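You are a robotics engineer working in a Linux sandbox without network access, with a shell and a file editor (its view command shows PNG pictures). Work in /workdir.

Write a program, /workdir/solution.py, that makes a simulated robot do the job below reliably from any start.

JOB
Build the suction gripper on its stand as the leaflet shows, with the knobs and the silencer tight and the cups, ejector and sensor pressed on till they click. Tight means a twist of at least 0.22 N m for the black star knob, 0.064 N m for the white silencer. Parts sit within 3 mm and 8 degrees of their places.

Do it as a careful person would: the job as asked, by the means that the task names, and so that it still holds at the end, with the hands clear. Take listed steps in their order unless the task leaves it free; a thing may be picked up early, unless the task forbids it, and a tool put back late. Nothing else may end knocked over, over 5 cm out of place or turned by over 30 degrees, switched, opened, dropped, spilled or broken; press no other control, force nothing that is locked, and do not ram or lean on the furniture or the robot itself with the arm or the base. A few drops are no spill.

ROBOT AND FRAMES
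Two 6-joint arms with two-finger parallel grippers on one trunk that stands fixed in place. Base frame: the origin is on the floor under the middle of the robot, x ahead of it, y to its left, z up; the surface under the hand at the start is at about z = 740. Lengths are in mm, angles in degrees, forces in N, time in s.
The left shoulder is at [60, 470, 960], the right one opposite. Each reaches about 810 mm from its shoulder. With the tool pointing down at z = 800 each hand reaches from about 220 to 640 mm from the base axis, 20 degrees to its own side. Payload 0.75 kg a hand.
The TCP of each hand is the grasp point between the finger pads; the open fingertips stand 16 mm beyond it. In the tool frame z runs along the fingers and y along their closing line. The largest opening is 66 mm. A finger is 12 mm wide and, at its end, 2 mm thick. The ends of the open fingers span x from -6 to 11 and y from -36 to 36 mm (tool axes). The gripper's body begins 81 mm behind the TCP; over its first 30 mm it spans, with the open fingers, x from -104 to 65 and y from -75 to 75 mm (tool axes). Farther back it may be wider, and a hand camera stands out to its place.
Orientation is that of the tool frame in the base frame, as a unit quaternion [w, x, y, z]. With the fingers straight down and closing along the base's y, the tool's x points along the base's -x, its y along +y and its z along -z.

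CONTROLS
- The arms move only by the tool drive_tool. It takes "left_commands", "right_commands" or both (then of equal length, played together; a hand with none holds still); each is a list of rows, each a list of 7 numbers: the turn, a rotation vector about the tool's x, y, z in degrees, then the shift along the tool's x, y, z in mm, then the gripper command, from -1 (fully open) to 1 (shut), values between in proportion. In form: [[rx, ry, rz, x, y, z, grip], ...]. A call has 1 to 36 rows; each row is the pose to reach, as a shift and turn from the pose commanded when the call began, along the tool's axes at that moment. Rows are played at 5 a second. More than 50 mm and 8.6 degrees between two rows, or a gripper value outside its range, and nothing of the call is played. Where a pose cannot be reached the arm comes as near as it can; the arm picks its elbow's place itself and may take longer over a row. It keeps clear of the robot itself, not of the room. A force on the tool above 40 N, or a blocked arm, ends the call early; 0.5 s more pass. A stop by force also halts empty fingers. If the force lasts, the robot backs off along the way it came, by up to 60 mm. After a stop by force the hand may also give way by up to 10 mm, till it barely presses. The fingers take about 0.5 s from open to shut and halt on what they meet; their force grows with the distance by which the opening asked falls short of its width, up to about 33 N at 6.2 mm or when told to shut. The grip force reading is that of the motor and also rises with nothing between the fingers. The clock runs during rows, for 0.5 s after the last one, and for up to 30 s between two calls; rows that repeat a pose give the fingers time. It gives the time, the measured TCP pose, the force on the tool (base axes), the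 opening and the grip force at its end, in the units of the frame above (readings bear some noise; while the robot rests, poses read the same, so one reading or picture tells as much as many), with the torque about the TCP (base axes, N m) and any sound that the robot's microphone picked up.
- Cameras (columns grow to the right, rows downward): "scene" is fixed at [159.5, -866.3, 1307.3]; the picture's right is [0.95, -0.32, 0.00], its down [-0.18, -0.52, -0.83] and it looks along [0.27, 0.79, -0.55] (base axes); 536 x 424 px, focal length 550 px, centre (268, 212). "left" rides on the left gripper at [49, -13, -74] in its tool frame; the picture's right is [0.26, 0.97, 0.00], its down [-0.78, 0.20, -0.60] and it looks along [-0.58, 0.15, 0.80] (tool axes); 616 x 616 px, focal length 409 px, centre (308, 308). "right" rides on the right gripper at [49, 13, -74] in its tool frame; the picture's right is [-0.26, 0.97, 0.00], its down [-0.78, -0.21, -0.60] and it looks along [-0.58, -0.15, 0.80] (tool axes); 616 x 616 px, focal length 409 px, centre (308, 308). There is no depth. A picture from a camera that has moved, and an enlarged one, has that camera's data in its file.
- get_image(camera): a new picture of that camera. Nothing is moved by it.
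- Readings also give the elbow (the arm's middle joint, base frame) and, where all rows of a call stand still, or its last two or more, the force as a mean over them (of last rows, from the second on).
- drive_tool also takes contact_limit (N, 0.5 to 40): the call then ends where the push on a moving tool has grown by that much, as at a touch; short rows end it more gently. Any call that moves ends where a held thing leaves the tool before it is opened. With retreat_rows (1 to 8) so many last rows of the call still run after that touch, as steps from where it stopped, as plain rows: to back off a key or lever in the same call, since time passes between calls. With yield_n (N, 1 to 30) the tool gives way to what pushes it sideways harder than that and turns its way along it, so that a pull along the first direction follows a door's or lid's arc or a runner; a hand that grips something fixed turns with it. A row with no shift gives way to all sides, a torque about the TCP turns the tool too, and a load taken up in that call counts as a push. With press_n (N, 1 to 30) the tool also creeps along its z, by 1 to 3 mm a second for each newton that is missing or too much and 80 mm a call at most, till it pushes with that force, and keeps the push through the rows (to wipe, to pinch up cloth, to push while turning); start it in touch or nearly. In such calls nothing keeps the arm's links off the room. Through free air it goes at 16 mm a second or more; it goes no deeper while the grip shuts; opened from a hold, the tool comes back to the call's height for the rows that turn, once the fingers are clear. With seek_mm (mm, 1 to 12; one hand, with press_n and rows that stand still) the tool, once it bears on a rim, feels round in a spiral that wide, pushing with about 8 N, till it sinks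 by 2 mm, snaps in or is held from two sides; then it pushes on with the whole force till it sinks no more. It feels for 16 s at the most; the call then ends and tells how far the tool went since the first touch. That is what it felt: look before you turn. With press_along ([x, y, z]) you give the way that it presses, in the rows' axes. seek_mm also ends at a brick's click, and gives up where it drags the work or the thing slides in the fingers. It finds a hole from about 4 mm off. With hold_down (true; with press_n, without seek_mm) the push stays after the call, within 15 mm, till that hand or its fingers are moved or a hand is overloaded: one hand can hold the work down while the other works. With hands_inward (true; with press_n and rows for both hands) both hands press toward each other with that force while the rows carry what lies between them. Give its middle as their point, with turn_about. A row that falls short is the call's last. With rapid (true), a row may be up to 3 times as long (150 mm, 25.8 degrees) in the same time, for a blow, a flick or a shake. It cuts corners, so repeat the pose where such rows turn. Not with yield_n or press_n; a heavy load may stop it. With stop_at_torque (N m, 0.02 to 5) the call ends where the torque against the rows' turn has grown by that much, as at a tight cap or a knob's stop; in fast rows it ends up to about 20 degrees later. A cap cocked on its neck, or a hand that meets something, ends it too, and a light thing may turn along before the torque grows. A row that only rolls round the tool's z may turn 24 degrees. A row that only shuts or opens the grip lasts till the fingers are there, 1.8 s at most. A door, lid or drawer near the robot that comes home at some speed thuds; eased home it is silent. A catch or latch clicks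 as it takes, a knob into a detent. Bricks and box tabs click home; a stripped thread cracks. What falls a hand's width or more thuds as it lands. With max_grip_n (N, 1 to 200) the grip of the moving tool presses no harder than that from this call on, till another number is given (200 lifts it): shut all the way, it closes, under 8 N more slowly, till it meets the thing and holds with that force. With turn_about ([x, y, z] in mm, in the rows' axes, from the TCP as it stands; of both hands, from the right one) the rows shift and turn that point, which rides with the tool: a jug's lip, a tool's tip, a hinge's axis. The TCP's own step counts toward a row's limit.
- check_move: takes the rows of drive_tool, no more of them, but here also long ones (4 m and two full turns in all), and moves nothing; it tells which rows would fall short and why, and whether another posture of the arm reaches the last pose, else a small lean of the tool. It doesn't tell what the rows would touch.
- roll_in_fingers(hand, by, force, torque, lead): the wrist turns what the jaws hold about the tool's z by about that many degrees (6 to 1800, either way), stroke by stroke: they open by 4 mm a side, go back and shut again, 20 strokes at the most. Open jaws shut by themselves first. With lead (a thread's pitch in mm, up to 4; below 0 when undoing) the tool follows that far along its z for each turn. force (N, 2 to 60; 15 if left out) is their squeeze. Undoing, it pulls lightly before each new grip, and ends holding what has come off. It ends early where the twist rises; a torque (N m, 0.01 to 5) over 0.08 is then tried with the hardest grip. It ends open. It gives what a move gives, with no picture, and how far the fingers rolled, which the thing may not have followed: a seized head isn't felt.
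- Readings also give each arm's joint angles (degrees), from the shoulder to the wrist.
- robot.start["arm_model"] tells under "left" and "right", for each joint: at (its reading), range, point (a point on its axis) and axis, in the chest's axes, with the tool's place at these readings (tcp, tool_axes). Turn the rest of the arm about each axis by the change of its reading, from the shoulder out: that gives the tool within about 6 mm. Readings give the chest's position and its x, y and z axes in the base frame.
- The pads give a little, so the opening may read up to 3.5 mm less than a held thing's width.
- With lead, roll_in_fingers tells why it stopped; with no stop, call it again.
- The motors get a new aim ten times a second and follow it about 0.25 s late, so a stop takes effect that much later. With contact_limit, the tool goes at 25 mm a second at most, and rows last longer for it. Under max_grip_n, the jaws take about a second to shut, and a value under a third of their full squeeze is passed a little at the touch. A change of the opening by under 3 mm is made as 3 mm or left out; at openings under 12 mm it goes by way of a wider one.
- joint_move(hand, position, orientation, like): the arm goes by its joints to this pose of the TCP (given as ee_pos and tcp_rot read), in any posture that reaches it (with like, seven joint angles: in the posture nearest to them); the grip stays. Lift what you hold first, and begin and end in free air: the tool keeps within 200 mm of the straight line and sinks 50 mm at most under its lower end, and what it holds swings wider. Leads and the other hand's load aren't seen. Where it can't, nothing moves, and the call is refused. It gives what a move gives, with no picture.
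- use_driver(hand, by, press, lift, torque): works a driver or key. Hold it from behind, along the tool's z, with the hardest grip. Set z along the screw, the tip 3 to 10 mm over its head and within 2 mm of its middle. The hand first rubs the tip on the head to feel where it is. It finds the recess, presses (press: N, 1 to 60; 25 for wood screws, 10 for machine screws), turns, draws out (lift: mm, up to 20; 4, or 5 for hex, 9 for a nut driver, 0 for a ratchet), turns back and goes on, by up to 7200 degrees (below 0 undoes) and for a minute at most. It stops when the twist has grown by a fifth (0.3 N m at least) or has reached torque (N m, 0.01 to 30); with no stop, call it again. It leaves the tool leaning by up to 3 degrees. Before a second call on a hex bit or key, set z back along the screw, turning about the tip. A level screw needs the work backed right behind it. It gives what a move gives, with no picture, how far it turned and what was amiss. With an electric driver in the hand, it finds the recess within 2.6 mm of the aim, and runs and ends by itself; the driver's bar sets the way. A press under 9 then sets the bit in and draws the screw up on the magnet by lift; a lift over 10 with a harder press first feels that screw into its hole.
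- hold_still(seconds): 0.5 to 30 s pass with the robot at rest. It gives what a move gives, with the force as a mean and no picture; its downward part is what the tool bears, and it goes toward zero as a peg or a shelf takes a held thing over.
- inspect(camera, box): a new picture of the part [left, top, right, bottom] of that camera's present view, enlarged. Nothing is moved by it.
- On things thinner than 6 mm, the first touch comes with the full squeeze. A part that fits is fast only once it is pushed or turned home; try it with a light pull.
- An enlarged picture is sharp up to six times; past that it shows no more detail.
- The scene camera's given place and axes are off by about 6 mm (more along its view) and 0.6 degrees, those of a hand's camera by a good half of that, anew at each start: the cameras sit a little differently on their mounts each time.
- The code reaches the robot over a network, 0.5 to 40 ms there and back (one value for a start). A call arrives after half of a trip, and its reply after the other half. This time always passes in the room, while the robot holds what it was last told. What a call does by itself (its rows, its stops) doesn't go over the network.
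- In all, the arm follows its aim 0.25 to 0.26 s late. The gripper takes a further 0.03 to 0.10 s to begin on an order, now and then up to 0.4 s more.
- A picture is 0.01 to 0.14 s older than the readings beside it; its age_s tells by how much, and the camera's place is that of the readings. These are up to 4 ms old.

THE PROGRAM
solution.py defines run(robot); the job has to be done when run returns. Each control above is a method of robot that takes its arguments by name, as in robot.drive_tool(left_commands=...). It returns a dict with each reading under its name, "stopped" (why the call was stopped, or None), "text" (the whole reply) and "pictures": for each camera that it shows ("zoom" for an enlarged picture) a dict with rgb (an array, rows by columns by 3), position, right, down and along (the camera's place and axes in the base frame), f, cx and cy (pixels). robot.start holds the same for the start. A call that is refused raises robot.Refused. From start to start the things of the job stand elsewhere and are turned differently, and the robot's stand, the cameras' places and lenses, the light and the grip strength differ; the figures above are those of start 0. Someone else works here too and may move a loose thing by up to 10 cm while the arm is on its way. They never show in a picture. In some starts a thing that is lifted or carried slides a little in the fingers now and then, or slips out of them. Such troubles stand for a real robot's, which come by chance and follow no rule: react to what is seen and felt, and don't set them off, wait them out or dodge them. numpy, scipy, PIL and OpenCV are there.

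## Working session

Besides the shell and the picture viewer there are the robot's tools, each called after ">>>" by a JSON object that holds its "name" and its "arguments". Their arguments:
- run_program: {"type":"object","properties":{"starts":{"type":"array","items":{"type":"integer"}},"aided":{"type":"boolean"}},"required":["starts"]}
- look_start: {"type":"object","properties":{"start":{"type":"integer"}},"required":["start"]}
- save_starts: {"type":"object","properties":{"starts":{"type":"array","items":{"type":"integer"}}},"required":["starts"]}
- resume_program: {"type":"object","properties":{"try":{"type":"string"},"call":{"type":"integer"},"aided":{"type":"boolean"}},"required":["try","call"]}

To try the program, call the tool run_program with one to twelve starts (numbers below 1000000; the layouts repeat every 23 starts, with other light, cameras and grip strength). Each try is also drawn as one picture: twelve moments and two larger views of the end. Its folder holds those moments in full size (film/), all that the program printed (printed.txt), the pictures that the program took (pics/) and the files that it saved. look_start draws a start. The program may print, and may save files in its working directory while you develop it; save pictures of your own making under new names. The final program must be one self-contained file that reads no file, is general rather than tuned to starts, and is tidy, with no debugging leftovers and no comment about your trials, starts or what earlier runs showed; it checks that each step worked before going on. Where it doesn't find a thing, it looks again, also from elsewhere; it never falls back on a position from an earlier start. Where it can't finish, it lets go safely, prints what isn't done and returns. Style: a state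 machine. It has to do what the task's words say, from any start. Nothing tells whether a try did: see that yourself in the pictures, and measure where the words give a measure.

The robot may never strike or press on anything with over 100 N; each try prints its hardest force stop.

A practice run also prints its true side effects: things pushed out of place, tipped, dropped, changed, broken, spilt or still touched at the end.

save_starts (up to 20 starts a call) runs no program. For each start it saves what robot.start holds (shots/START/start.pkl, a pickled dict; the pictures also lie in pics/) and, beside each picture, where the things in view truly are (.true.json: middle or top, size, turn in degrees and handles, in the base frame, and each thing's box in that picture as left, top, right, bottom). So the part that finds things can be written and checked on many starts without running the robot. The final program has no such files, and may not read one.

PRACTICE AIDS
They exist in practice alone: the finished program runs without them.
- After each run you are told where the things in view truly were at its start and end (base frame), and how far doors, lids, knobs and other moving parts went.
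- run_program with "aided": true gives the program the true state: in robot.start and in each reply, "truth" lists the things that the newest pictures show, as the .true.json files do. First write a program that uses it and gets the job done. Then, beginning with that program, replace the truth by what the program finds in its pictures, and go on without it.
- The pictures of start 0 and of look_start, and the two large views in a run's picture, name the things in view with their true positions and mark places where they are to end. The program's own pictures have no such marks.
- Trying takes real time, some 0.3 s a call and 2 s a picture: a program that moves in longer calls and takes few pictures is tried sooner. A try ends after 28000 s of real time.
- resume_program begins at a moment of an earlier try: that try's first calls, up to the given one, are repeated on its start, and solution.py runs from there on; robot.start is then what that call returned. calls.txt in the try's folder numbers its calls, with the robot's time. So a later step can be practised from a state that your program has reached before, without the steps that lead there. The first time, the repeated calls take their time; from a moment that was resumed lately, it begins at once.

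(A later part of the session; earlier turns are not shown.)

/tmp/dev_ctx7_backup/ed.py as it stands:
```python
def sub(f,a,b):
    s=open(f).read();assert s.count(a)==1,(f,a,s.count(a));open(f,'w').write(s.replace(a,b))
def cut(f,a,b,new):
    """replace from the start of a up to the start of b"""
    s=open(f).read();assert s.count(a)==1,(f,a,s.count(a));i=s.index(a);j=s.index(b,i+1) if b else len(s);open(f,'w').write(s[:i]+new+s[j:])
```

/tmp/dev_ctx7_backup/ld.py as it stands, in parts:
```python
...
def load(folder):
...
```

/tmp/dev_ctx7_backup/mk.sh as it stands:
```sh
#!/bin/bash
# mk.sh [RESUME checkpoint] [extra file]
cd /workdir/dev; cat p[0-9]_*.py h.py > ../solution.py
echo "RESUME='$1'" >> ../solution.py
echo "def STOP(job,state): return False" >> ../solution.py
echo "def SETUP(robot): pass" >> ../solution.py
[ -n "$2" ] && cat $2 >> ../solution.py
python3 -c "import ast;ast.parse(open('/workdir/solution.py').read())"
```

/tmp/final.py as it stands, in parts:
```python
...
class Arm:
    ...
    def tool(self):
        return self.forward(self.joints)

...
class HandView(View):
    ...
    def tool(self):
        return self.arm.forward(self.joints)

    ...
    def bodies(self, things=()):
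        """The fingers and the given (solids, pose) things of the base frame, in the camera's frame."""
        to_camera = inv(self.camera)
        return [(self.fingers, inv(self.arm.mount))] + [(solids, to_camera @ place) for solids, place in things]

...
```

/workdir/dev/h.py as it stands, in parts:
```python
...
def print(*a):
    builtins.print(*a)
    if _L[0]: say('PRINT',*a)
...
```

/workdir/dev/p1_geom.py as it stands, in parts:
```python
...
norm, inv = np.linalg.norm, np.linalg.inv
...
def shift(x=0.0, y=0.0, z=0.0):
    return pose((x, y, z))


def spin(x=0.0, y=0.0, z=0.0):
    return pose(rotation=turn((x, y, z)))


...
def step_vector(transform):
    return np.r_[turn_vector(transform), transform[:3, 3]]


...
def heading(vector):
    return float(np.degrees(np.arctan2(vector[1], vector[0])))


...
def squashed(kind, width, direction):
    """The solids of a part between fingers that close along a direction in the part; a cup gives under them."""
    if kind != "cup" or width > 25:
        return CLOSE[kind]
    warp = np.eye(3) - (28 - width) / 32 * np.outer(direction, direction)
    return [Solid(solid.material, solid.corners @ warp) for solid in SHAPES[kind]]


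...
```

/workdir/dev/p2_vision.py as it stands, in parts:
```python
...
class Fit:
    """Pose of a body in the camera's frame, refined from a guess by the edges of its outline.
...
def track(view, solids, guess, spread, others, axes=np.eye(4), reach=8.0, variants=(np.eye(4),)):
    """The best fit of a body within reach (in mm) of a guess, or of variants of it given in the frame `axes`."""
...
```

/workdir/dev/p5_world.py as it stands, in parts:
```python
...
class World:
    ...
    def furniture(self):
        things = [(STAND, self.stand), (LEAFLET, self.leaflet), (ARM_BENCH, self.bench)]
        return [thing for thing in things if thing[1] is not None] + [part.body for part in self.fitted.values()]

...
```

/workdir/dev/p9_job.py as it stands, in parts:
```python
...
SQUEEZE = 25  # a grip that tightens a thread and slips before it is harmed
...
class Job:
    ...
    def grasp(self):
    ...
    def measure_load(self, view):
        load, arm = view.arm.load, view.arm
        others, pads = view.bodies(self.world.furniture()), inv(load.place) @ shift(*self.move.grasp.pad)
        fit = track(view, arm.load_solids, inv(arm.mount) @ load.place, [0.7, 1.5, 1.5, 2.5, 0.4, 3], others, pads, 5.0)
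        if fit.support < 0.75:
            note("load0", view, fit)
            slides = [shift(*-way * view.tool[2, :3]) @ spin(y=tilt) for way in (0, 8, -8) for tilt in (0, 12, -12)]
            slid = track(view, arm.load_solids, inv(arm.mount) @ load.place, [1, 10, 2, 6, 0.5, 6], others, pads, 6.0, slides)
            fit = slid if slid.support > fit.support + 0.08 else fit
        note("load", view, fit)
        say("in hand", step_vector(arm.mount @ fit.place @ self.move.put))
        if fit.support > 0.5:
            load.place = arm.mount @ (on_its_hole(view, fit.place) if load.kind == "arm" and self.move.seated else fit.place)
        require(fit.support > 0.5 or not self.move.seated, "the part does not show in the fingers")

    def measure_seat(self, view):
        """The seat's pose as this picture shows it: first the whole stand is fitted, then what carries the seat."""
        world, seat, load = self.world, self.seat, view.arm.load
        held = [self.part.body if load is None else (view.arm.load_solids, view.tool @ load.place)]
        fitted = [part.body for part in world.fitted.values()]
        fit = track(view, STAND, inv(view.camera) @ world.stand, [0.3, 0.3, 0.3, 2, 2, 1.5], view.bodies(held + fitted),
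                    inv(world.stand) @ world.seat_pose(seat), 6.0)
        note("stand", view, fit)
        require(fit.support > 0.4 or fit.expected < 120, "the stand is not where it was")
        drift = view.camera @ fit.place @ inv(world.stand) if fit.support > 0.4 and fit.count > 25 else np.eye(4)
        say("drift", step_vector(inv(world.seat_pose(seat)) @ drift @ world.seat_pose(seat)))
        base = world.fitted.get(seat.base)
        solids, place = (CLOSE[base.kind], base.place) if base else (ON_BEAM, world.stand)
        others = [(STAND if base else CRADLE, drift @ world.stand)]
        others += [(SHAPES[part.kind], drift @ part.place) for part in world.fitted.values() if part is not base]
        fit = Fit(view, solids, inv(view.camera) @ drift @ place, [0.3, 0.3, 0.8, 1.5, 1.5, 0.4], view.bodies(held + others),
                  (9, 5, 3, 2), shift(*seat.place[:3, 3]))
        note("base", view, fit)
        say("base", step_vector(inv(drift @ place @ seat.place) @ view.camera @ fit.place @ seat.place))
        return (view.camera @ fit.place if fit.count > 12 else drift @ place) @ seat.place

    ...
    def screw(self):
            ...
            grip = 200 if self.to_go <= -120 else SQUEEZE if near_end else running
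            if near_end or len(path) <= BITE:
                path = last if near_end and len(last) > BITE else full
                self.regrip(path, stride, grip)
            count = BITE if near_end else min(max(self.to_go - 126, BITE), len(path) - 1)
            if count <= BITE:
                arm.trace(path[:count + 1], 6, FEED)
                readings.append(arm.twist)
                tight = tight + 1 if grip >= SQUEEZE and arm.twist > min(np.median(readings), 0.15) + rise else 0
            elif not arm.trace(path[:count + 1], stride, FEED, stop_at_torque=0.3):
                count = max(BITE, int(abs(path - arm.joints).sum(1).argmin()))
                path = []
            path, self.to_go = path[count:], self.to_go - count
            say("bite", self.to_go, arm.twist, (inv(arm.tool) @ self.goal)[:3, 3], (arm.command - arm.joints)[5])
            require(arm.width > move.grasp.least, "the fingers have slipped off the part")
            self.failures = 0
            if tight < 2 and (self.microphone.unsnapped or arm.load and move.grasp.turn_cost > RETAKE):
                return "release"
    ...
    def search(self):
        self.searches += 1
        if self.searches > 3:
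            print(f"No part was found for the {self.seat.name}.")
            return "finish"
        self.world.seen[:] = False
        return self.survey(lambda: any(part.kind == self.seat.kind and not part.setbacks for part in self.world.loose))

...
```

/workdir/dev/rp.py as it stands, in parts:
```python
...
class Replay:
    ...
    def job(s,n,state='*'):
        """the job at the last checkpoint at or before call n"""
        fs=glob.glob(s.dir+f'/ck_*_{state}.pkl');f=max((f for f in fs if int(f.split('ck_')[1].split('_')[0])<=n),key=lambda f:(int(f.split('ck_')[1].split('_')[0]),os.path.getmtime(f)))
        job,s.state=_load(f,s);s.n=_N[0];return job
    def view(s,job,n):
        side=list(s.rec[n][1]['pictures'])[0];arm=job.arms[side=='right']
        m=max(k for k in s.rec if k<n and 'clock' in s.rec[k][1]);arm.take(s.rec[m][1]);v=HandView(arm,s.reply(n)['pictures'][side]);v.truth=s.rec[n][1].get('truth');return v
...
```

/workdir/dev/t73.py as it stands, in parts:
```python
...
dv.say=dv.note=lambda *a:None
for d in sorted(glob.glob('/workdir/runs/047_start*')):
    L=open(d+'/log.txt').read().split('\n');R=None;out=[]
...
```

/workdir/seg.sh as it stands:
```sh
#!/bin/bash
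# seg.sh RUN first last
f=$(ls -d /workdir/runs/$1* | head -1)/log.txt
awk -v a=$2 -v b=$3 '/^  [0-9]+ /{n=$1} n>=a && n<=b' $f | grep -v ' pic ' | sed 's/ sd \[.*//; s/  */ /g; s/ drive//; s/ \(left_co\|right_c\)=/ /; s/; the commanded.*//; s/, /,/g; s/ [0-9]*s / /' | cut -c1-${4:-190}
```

```bash
cd /workdir; cat tr.py | head -20; ./seg.sh 047_start34 625 636 175; python3 - <<'E'
import pickle
for run,name,xy,ns in(('047_start34','spring',(283,21),(630,632,634,643,645,653,655,664,666,673,675,686,688)),('047_start30','cup',(282,141),(801,803,805,811,813,815,820,822,830,839,848,858,869,871))):
    rec={n:r for n,k,r in pickle.load(open(f'runs/{run}/rec.pkl','rb'))[0]}
    for n in ns:
        T=rec[n].get('truth',[])
        print(n,[(t['name'][:9],t['centre'],t['tilt'],t['yaw']) for t in T if (name in t['name'] and t['centre'][2]>820) or ('arm' in t['name'] and n==ns[0])])
E
python3 dev/vn.py 047_start34 s=420 630 632 655; cp m.png m2.png;  python3 dev/vn.py 047_start30 s=420 238 801 803
```

```text
"""tr.py RUN from to name : true places over time"""
import sys,pickle,numpy as np
rec=pickle.load(open(f'/workdir/runs/{sys.argv[1]}/rec.pkl','rb'))[0];last=None
for n,k,r in rec:
    if int(sys.argv[2])<=n<=int(sys.argv[3]) and r.get('truth'):
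        cur=[(t['name'][:12],*np.round(t['centre']).astype(int).tolist(),t.get('tilt')) for t in r['truth'] if sys.argv[4] in t['name'] and (len(sys.argv)<6 or np.hypot(t['centre'][0]-float(sys.argv[5]),t['centre'][1]-float(sys.argv[6]))<float(sys.argv[7]))]
        if cur!=last: print(n,k[:5],cur)
        last=cur
 625 r 7 p[404.4,-336.2,787.9] F[2.72,1.28,-4.92] M[0.07,-0.09,-0.06] w12.0 g29.7 
align second right spring @625
 626 r 33 p[287.3,20.6,882.2] F[0.37,0.4,3.04] M[-0.08,0.1,-0.05] w12.0 g30.2 
 load sup 0.88 n 37 err 0.58
 in hand [ 0.2 0.7 -0.1 1.9 0. -1.8]
 stand sup 0.63 n 111 err 0.40
 drift [-0. -0. 0. 0.2 -0.2 0.1]
 base sup 0.69 n 98 err 0.37
 base [ 0. 0.1 -0.3 0.2 1.8 0. ]
 OFFSET [-0.6 -6. 60.7] [-1.2 -0.4 0. ]
 628 r 9 p[290.5,25.7,873.6] F[1.09,0.76,2.86] M[-0.17,-0.03,0.09] w12.0 g30.2 
 629 r 10 p[288.2,25.9,874.0] F[0.84,0.79,3.24] M[-0.16,-0.06,0.09] w12.0 g30.3 
 load sup 0.93 n 27 err 0.43
 in hand [ 0.2 0.9 -0.1 2.1 0.2 -2.2]
 stand sup 0.71 n 115 err 0.40
 drift [-0. -0. 0.1 0.2 -0.1 0.1]
 base sup 0.72 n 108 err 0.43
 base [ 0. -0. -0.3 -0.4 1.8 0.1]
 OFFSET [ 0.7 -0.6 52.9] [-0.4 0.3 0. ]
insert second right spring @630
 631 r 7 p[289.2,27.6,867.9] F[0.95,1.73,10.33] M[-0.27,0.1,0.03] w11.7 g29.4 
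 load sup 0.84 n 32 err 0.37
 in hand [ 0.2 1.1 -0. 2.5 0.3 -3.2]
 stand sup 0.70 n 119 err 0.48
 drift [-0.1 -0. -0. 0.4 -0.2 -0.1]
 base sup 0.75 n 118 err 0.42
 base [ 0. -0.1 -0.3 -0.7 1.7 0.1]
 OFFSET [ 1.3 1. 47.9] [ 0. 0.2 -0. ]
 633 r 5 p[290.0,29.6,867.4] F[0.82,0.96,11.98] M[-0.19,0.18,0.0] w11.5 g30.0 
 load sup 0.76 n 29 err 0.73
 in hand [ 0.1 1.7 0.1 3.2 0.4 -4.8]
 stand sup 0.73 n 121 err 0.43
 drift [-0. -0. -0. 0.4 0.3 -0. ]
 base sup 0.69 n 117 err 0.39
 base [ 0. 0. -0.2 0. 1.7 0.1]
 OFFSET [ 0.9 1.9 48.8] [ 0.1 0.2 -0. ]
 635 r 5 p[288.0,27.4,876.3] F[2.29,4.9,-3.44] M[-0.12,0.11,-0.01] w11.5 g29.7 
align second right spring @635
 636 r 16 p[287.3,20.8,881.4] F[-1.18,-2.41,2.02] M[0.04,-0.09,0.02] w11.5 g29.9 
630 [('red cross', [350.0, 241.0, 819.0], 0, 90.0), ('red cross', [349.0, 21.0, 819.0], 0, 90.0), ('green spr', [286.0, 22.0, 864.0], 0, -175.0)]
632 [('green spr', [287.0, 23.0, 859.0], 2, -176.0)]
634 [('green spr', [288.0, 25.0, 858.0], 6, 179.0)]
643 [('green spr', [286.0, 23.0, 862.0], 7, 177.0)]
645 [('green spr', [286.0, 26.0, 858.0], 10, 175.0)]
653 [('green spr', [288.0, 25.0, 861.0], 12, 173.0)]
655 [('green spr', [288.0, 27.0, 858.0], 11, 173.0)]
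664 [('green spr', [287.0, 23.0, 860.0], 9, 173.0)]
666 [('green spr', [288.0, 26.0, 858.0], 8, 173.0)]
673 [('green spr', [287.0, 24.0, 861.0], 9, 173.0)]
675 [('green spr', [288.0, 26.0, 858.0], 8, 173.0)]
686 [('green spr', [287.0, 23.0, 862.0], 8, 173.0)]
688 [('green spr', [288.0, 26.0, 858.0], 7, 173.0)]
801 [('red cross', [351.0, 140.0, 819.0], 0, 89.0), ('red cross', [349.0, -81.0, 819.0], 0, -90.0), ('blue suct', [417.0, 139.0, 870.0], 1, 60.0)]
803 [('blue suct', [417.0, 138.0, 861.0], 1, 60.0)]
805 [('blue suct', [417.0, 138.0, 861.0], 1, 60.0)]
811 [('blue suct', [417.0, 140.0, 872.0], 1, 60.0)]
813 [('blue suct', [417.0, 138.0, 861.0], 1, 59.0)]
815 [('blue suct', [417.0, 139.0, 855.0], 2, 59.0)]
820 [('blue suct', [421.0, 137.0, 864.0], 13, 58.0)]
822 [('blue suct', [423.0, 135.0, 863.0], 11, 58.0)]
830 [('blue suct', [417.0, 136.0, 865.0], 9, 58.0)]
839 [('blue suct', [420.0, 139.0, 864.0], 9, 58.0)]
848 [('blue suct', [418.0, 140.0, 863.0], 7, 58.0)]
858 [('blue suct', [419.0, 139.0, 865.0], 6, 58.0)]
869 [('blue suct', [414.0, 143.0, 866.0], 3, 58.0)]
871 [('blue suct', [414.0, 142.0, 858.0], 3, 58.0)]
```

```bash
cd /workdir; ./seg.sh 047_start30 811 816 150; python3 dev/vn.py 047_start30 s=420 238 813 815; python3 - <<'E'
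from PIL import Image
a,b=Image.open('/workdir/m.png'),Image.open('/workdir/m2.png')
c=Image.new('RGB',(a.width,a.height+b.height));c.paste(a,(0,0));c.paste(b,(0,a.height));c.save('/workdir/m.png')
E
```

```text
 load sup 0.85 n 64 err 0.48
 in hand [-0.3 -1.5 -2. 0.9 -0.4 -6.7]
 stand sup 0.72 n 158 err 0.56
 drift [-0.1 -0. 0. -0.9 0.7 0.1]
 base sup 0.95 n 149 err 0.25
 base [ 0.1 -0. -0.9 -0.5 1. 0.3]
 OFFSET [-0.1 1.1 21.6] [-0. -0.1 0. ]
insert second left cup @811
 812 l 8 p[418.3,136.4,869.5] F[-0.42,0.57,7.91] M[0.11,0.13,0.05] w16.9 g32.9 
 load sup 0.88 n 63 err 0.47
 in hand [-0.2 -1.3 -2.4 1. -0.4 -6.9]
 stand sup 0.77 n 167 err 0.53
 drift [-0. -0.1 0.1 -1.2 1.1 0.1]
 base sup 0.95 n 163 err 0.21
 base [ 0.1 -0. -1. -0.5 1.1 0.3]
 OFFSET [-0.5 -0.4 10.5] [-0.3 -0.1 0. ]
 814 l 5 p[417.9,137.2,861.9] F[0.43,-1.01,3.53] M[0.09,0.11,0.06] w23.8 g33.8 
 load0 sup 0.50 n 43 err 0.57
 load sup 0.61 n 56 err 0.51
 in hand [ -0.8 13.1 -2.7 1.2 -0.7 -11.1]
 stand sup 0.71 n 149 err 0.52
 drift [ 0. -0. 0.1 -0.9 0.5 0. ]
 base sup 1.00 n 183 err 0.18
 base [ 0.1 -0. -1. -0.4 1.1 0.3]
 OFFSET [-5.6 4.8 8.7] [10.2 10.2 -0.2]
 816 l 5 p[418.0,136.9,878.9] F[1.13,-1.1,-4.48] M[-0.13,-0.03,0.06] w24.1 g33.8 
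align second left cup @816
```

View /workdir/m.png

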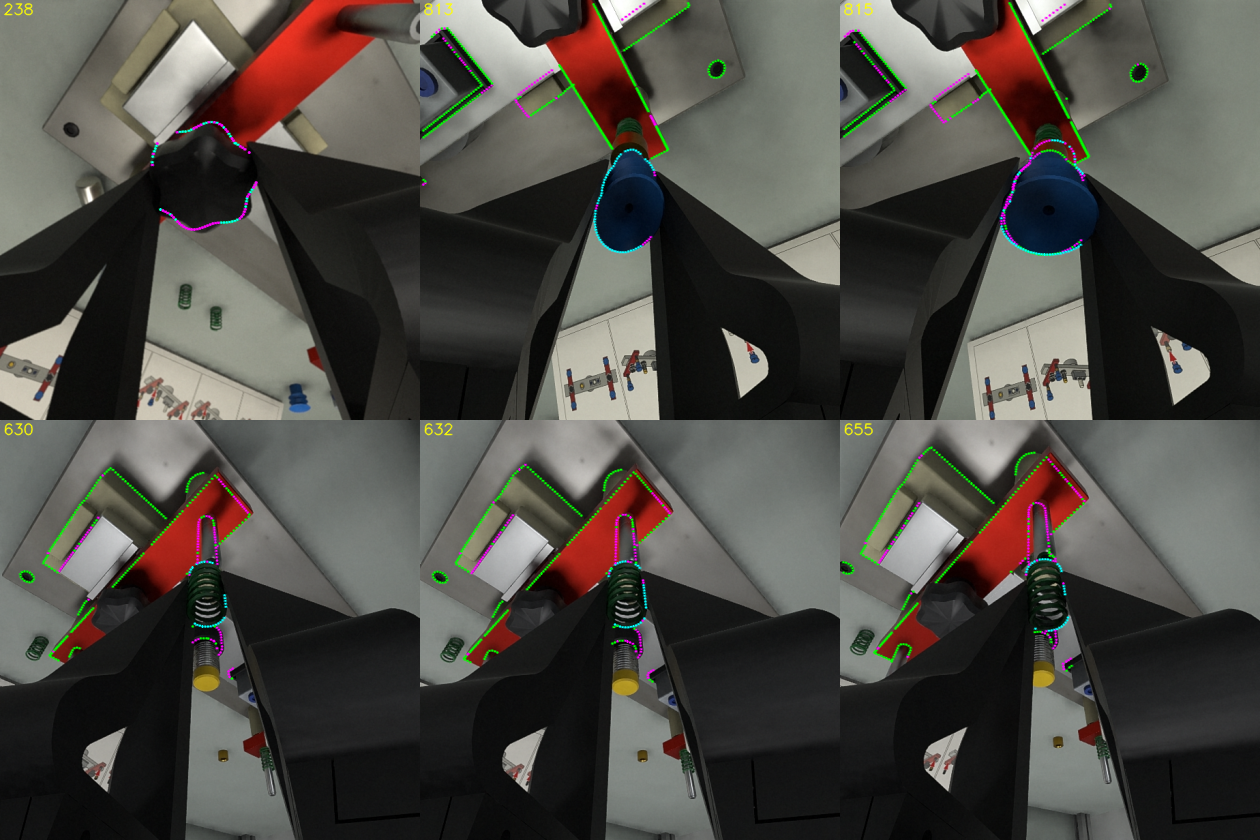

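```bash
cd /workdir/dev; cat > t80.py <<'E'
from rp import *
import dv,re
dv.say=dv.note=lambda *a:None
R=Replay('047_start30');job=R.job(236,'align');v=R.view(job,238);arm=v.arm;load=arm.load
others,pads=v.bodies(job.world.furniture()),inv(load.place)@shift(*job.move.grasp.pad)
print([t for t in v.truth if 'knob' in t['name']], heading((v.tool@load.place)[:3,0]))
for yaw in(0,10,-10,20,-20,30):
    f=track(v,arm.load_solids,inv(arm.mount)@load.place@spin(z=yaw),[0.7,1.5,10,2.5,0.4,3],others,pads,5.0)
    print(yaw,round(f.support,2),f.count,step_vector(inv(load.place)@arm.mount@f.place))
R=Replay('047_start30');job=R.job(811,'insert');v=R.view(job,813);job.measure_load(v);v=R.view(job,815);arm=v.arm;load=arm.load
others,pads=v.bodies(job.world.furniture()),inv(load.place)@shift(*job.move.grasp.pad)
print('cup',v.width,load.place[:3,3])
for w in(23.8,26,30):
  for dz in(0,4,8):
    f=track(v,squashed('cup',w,load.place[1,:3]),inv(arm.mount)@shift(z=dz)@load.place,[0.7,1.5,1.5,2.5,0.4,3],others,pads,5.0)
    print(w,dz,round(f.support,2),f.count,step_vector(arm.mount@f.place@inv(load.place)),(v.tool@arm.mount@f.place-job.goal)[:3,3])
E
python3 t80.py
```

```text
[{'name': 'black star knob', 'centre': [350.0, 141.0, 815.0], 'size': [34.0, 34.0, 26.0], 'yaw': 107.0, 'tilt': 0, 'foot_top_z': [802.0, 828.0]}, {'name': 'black star knob', 'centre': [350.0, -85.0, 840.0], 'size': [34.0, 34.0, 26.0], 'yaw': 12.0, 'tilt': 2, 'foot_top_z': [826.0, 854.0]}] 90.52092271397237
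0 0.86 78 [-0.1  -0.18 11.43 -1.57  0.95 -0.25]
10 0.88 80 [-0.13 -0.34 11.57 -1.48  0.91 -0.33]
-10 0.35 31 [ 0.04  0.06 -8.34 -0.18  0.11  0.33]
20 0.87 79 [-0.1  -0.37 11.61 -1.46  0.88 -0.39]
-20 0.27 26 [  0.    -0.02 -20.86   0.95  -1.37  -1.28]
30 0.37 32 [ 0.03  0.12 28.26 -2.3  -0.13 -0.85]
cup 23.8 [ 2.89 -0.34 21.14]
23.8 0 0.5 43 [ 0.01 -0.03 -0.05  0.22  0.07 -1.27] [-0.74  0.23  4.24]
23.8 4 0.53 42 [ 0.02  0.08 -0.05  0.   -0.1  -0.92] [-0.75 -0.02  3.9 ]
23.8 8 0.47 35 [-0.06  0.49 -0.23  0.06 -0.22  8.51] [-1.24  0.09 -5.51]
26 0 1.0 67 [ 0.13  0.73  0.   -0.58  0.28 -0.3 ] [-0.27 -0.01  3.29]
26 4 1.0 66 [ 0.12  0.78  0.11 -0.61  0.28 -0.27] [-0.26 -0.01  3.27]
26 8 0.52 29 [-0.    0.07  0.01 -2.29  0.03  5.92] [ 0.78 -1.51 -3.  ]
30 0 1.0 67 [ 0.13  0.73  0.   -0.58  0.28 -0.3 ] [-0.27 -0.01  3.29]
30 4 1.0 66 [ 0.12  0.78  0.11 -0.61  0.28 -0.27] [-0.26 -0.01  3.27]
30 8 0.52 29 [-0.    0.07  0.01 -2.29  0.03  5.92] [ 0.78 -1.51 -3.  ]
```

```bash
cd /workdir; python3 - <<'E'
import glob,re,collections,numpy as np
D=collections.defaultdict(list);K=collections.defaultdict(list);B=collections.defaultdict(list)
for d in glob.glob('runs/04[057]_start*'):
    seat='';w=0
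    for l in open(d+'/log.txt'):
        if l[0]!=' ': seat=l
        m=re.search(r' w([\d.]+) g',l)
        if m: w=float(m.group(1))
        m=re.match(r'\s+load sup ([\d.]+)',l)
        if m:
            if 'cup' in seat: D[int(w)].append(float(m.group(1)))
            K[seat.split()[-2]].append(float(m.group(1)))
        m=re.match(r'\s+base sup ([\d.]+)',l)
        if m: B[seat.split()[-2]].append(float(m.group(1)))
for w in sorted(D): print(w,len(D[w]),np.percentile(D[w],[10,50,90]).round(2))
for k in K: print(k,len(K[k]),np.percentile(K[k],[1,5,20,50]).round(2),'base',np.percentile(B[k],[1,5,20,50]).round(2))
E
```

```text
16 7 [0.77 0.81 0.86]
17 103 [0.79 0.89 0.97]
18 8 [0.8  0.9  0.95]
22 1 [0.78 0.78 0.78]
23 17 [0.55 0.61 0.65]
24 8 [0.53 0.58 0.76]
25 60 [0.93 0.97 0.99]
26 195 [0.92 0.96 0.99]
27 11 [0.94 0.96 0.97]
arm 222 [0.53 0.95 0.97 0.98] base [0.75 0.77 0.82 0.87]
knob 215 [0.44 0.83 0.88 0.93] base [0.64 0.68 0.79 0.87]
sensor 160 [0.75 0.8  0.85 0.89] base [0.69 0.77 0.82 0.91]
ejector 151 [0.38 0.76 0.85 0.88] base [0.62 0.67 0.72 0.81]
silencer 132 [0.84 0.91 0.94 0.97] base [0.79 0.82 0.93 0.97]
spring 399 [0.72 0.76 0.82 0.87] base [0.69 0.75 0.9  0.97]
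collar 347 [0.82 0.86 0.9  0.94] base [0.74 0.84 0.91 0.97]
cup 410 [0.56 0.65 0.88 0.96] base [0.79 0.86 0.91 0.97]
```

```bash
cd /workdir/dev; python3 - <<'E'
from ed import *
sub('p1_geom.py','if kind != "cup" or width > 25:','if kind != "cup" or width > 21:')
sub('p9_job.py','''        fit = track(view, arm.load_solids, inv(arm.mount) @ load.place, [0.7, 1.5, 1.5, 2.5, 0.4, 3], others, pads, 5.0)
''','''        spread = [0.7, 1.5, 10 if load.kind == "knob" else 1.5, 2.5, 0.4, 3]
        fit = track(view, arm.load_solids, inv(arm.mount) @ load.place, spread, others, pads, 5.0)
''')
sub('p9_job.py','''        fit = Fit(view, solids, inv(view.camera) @ drift @ place, [0.3, 0.3, 0.8, 1.5, 1.5, 0.4], view.bodies(held + others),
                  (9, 5, 3, 2), shift(*seat.place[:3, 3]))
''','''        fit = track(view, solids, inv(view.camera) @ drift @ place, [0.3, 0.3, 0.8, 1.5, 1.5, 0.4], view.bodies(held + others),
                    shift(*seat.place[:3, 3]), 4.0)
''')
E
cat > t81.py <<'E'
from rp import *
import dv,re
LOG={}
dv.say=lambda *a:LOG.__setitem__('s'+a[0],a[1:]);dv.note=lambda t,v,f:LOG.__setitem__(t,f.support)
res=[]
for d in sorted(glob.glob('/workdir/runs/047_start*')):
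    L=open(d+'/log.txt').read().split('\n');R=Replay(d);done=set()
    for i,l in enumerate(L):
        m=re.match(r'(\w+) (.*)@(\d+)',l)
        if m: st,seat,n0=m.group(1),m.group(2),int(m.group(3))
        if ' pic ' in l: n=int(l.split()[0])
        m=re.match(r'\s+base sup ([\d.]+)',l)
        if m and st=='align' and float(m.group(1))<0.82 and seat not in done:
            done.add(seat)
            job=R.job(n0,'align');v=R.view(job,n)
            try: job.measure_load(v);job.measure_seat(v)
            except Setback as e: print(e);continue
            old=np.array(L[i+1].replace('[',' ').replace(']',' ').split()[1:],float);new=LOG['sbase'][0]
            if abs(new-old).max()>0.45 or abs(LOG['base']-float(m.group(1)))>0.05: print(d[-2:],seat,n,m.group(1),round(LOG['base'],2),old,new.round(1))
            res.append(1)
print(len(res))
E
python3 t81.py
```

```text
16 right star knob  103 0.65 0.71 [-0.  -0.   0.1  0.2 -0.9  0. ] [-0.  -0.   0.1  0.1 -0.9  0. ]
34 second right spring  627 0.69 0.94 [ 0.   0.1 -0.3  0.2  1.8  0. ] [-0.1 -0.1 -0.4 -2.5  1.9  0.1]
34 second right collar  834 0.79 0.95 [ 0.   0.  -0.3 -0.3  1.9  0.1] [-0.  -0.  -0.3 -2.3  1.9  0. ]
26
```

```bash
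cd /workdir/dev; python3 - <<'E'
from ed import *
sub('p9_job.py','''                tight = tight + 1 if grip >= SQUEEZE and arm.twist > min(np.median(readings), 0.15) + rise else 0
''','''                friction = np.clip(np.median(readings), 0.11, 0.15)
                tight = tight + 1 if grip >= SQUEEZE and arm.twist > friction + rise else 0
''')
E
python3 fin.py /tmp/final.py; ./mk.sh ""
```

```text
2094 lines
once: []
attrs never read: set()
unused in find_leaflet {'row'}
```

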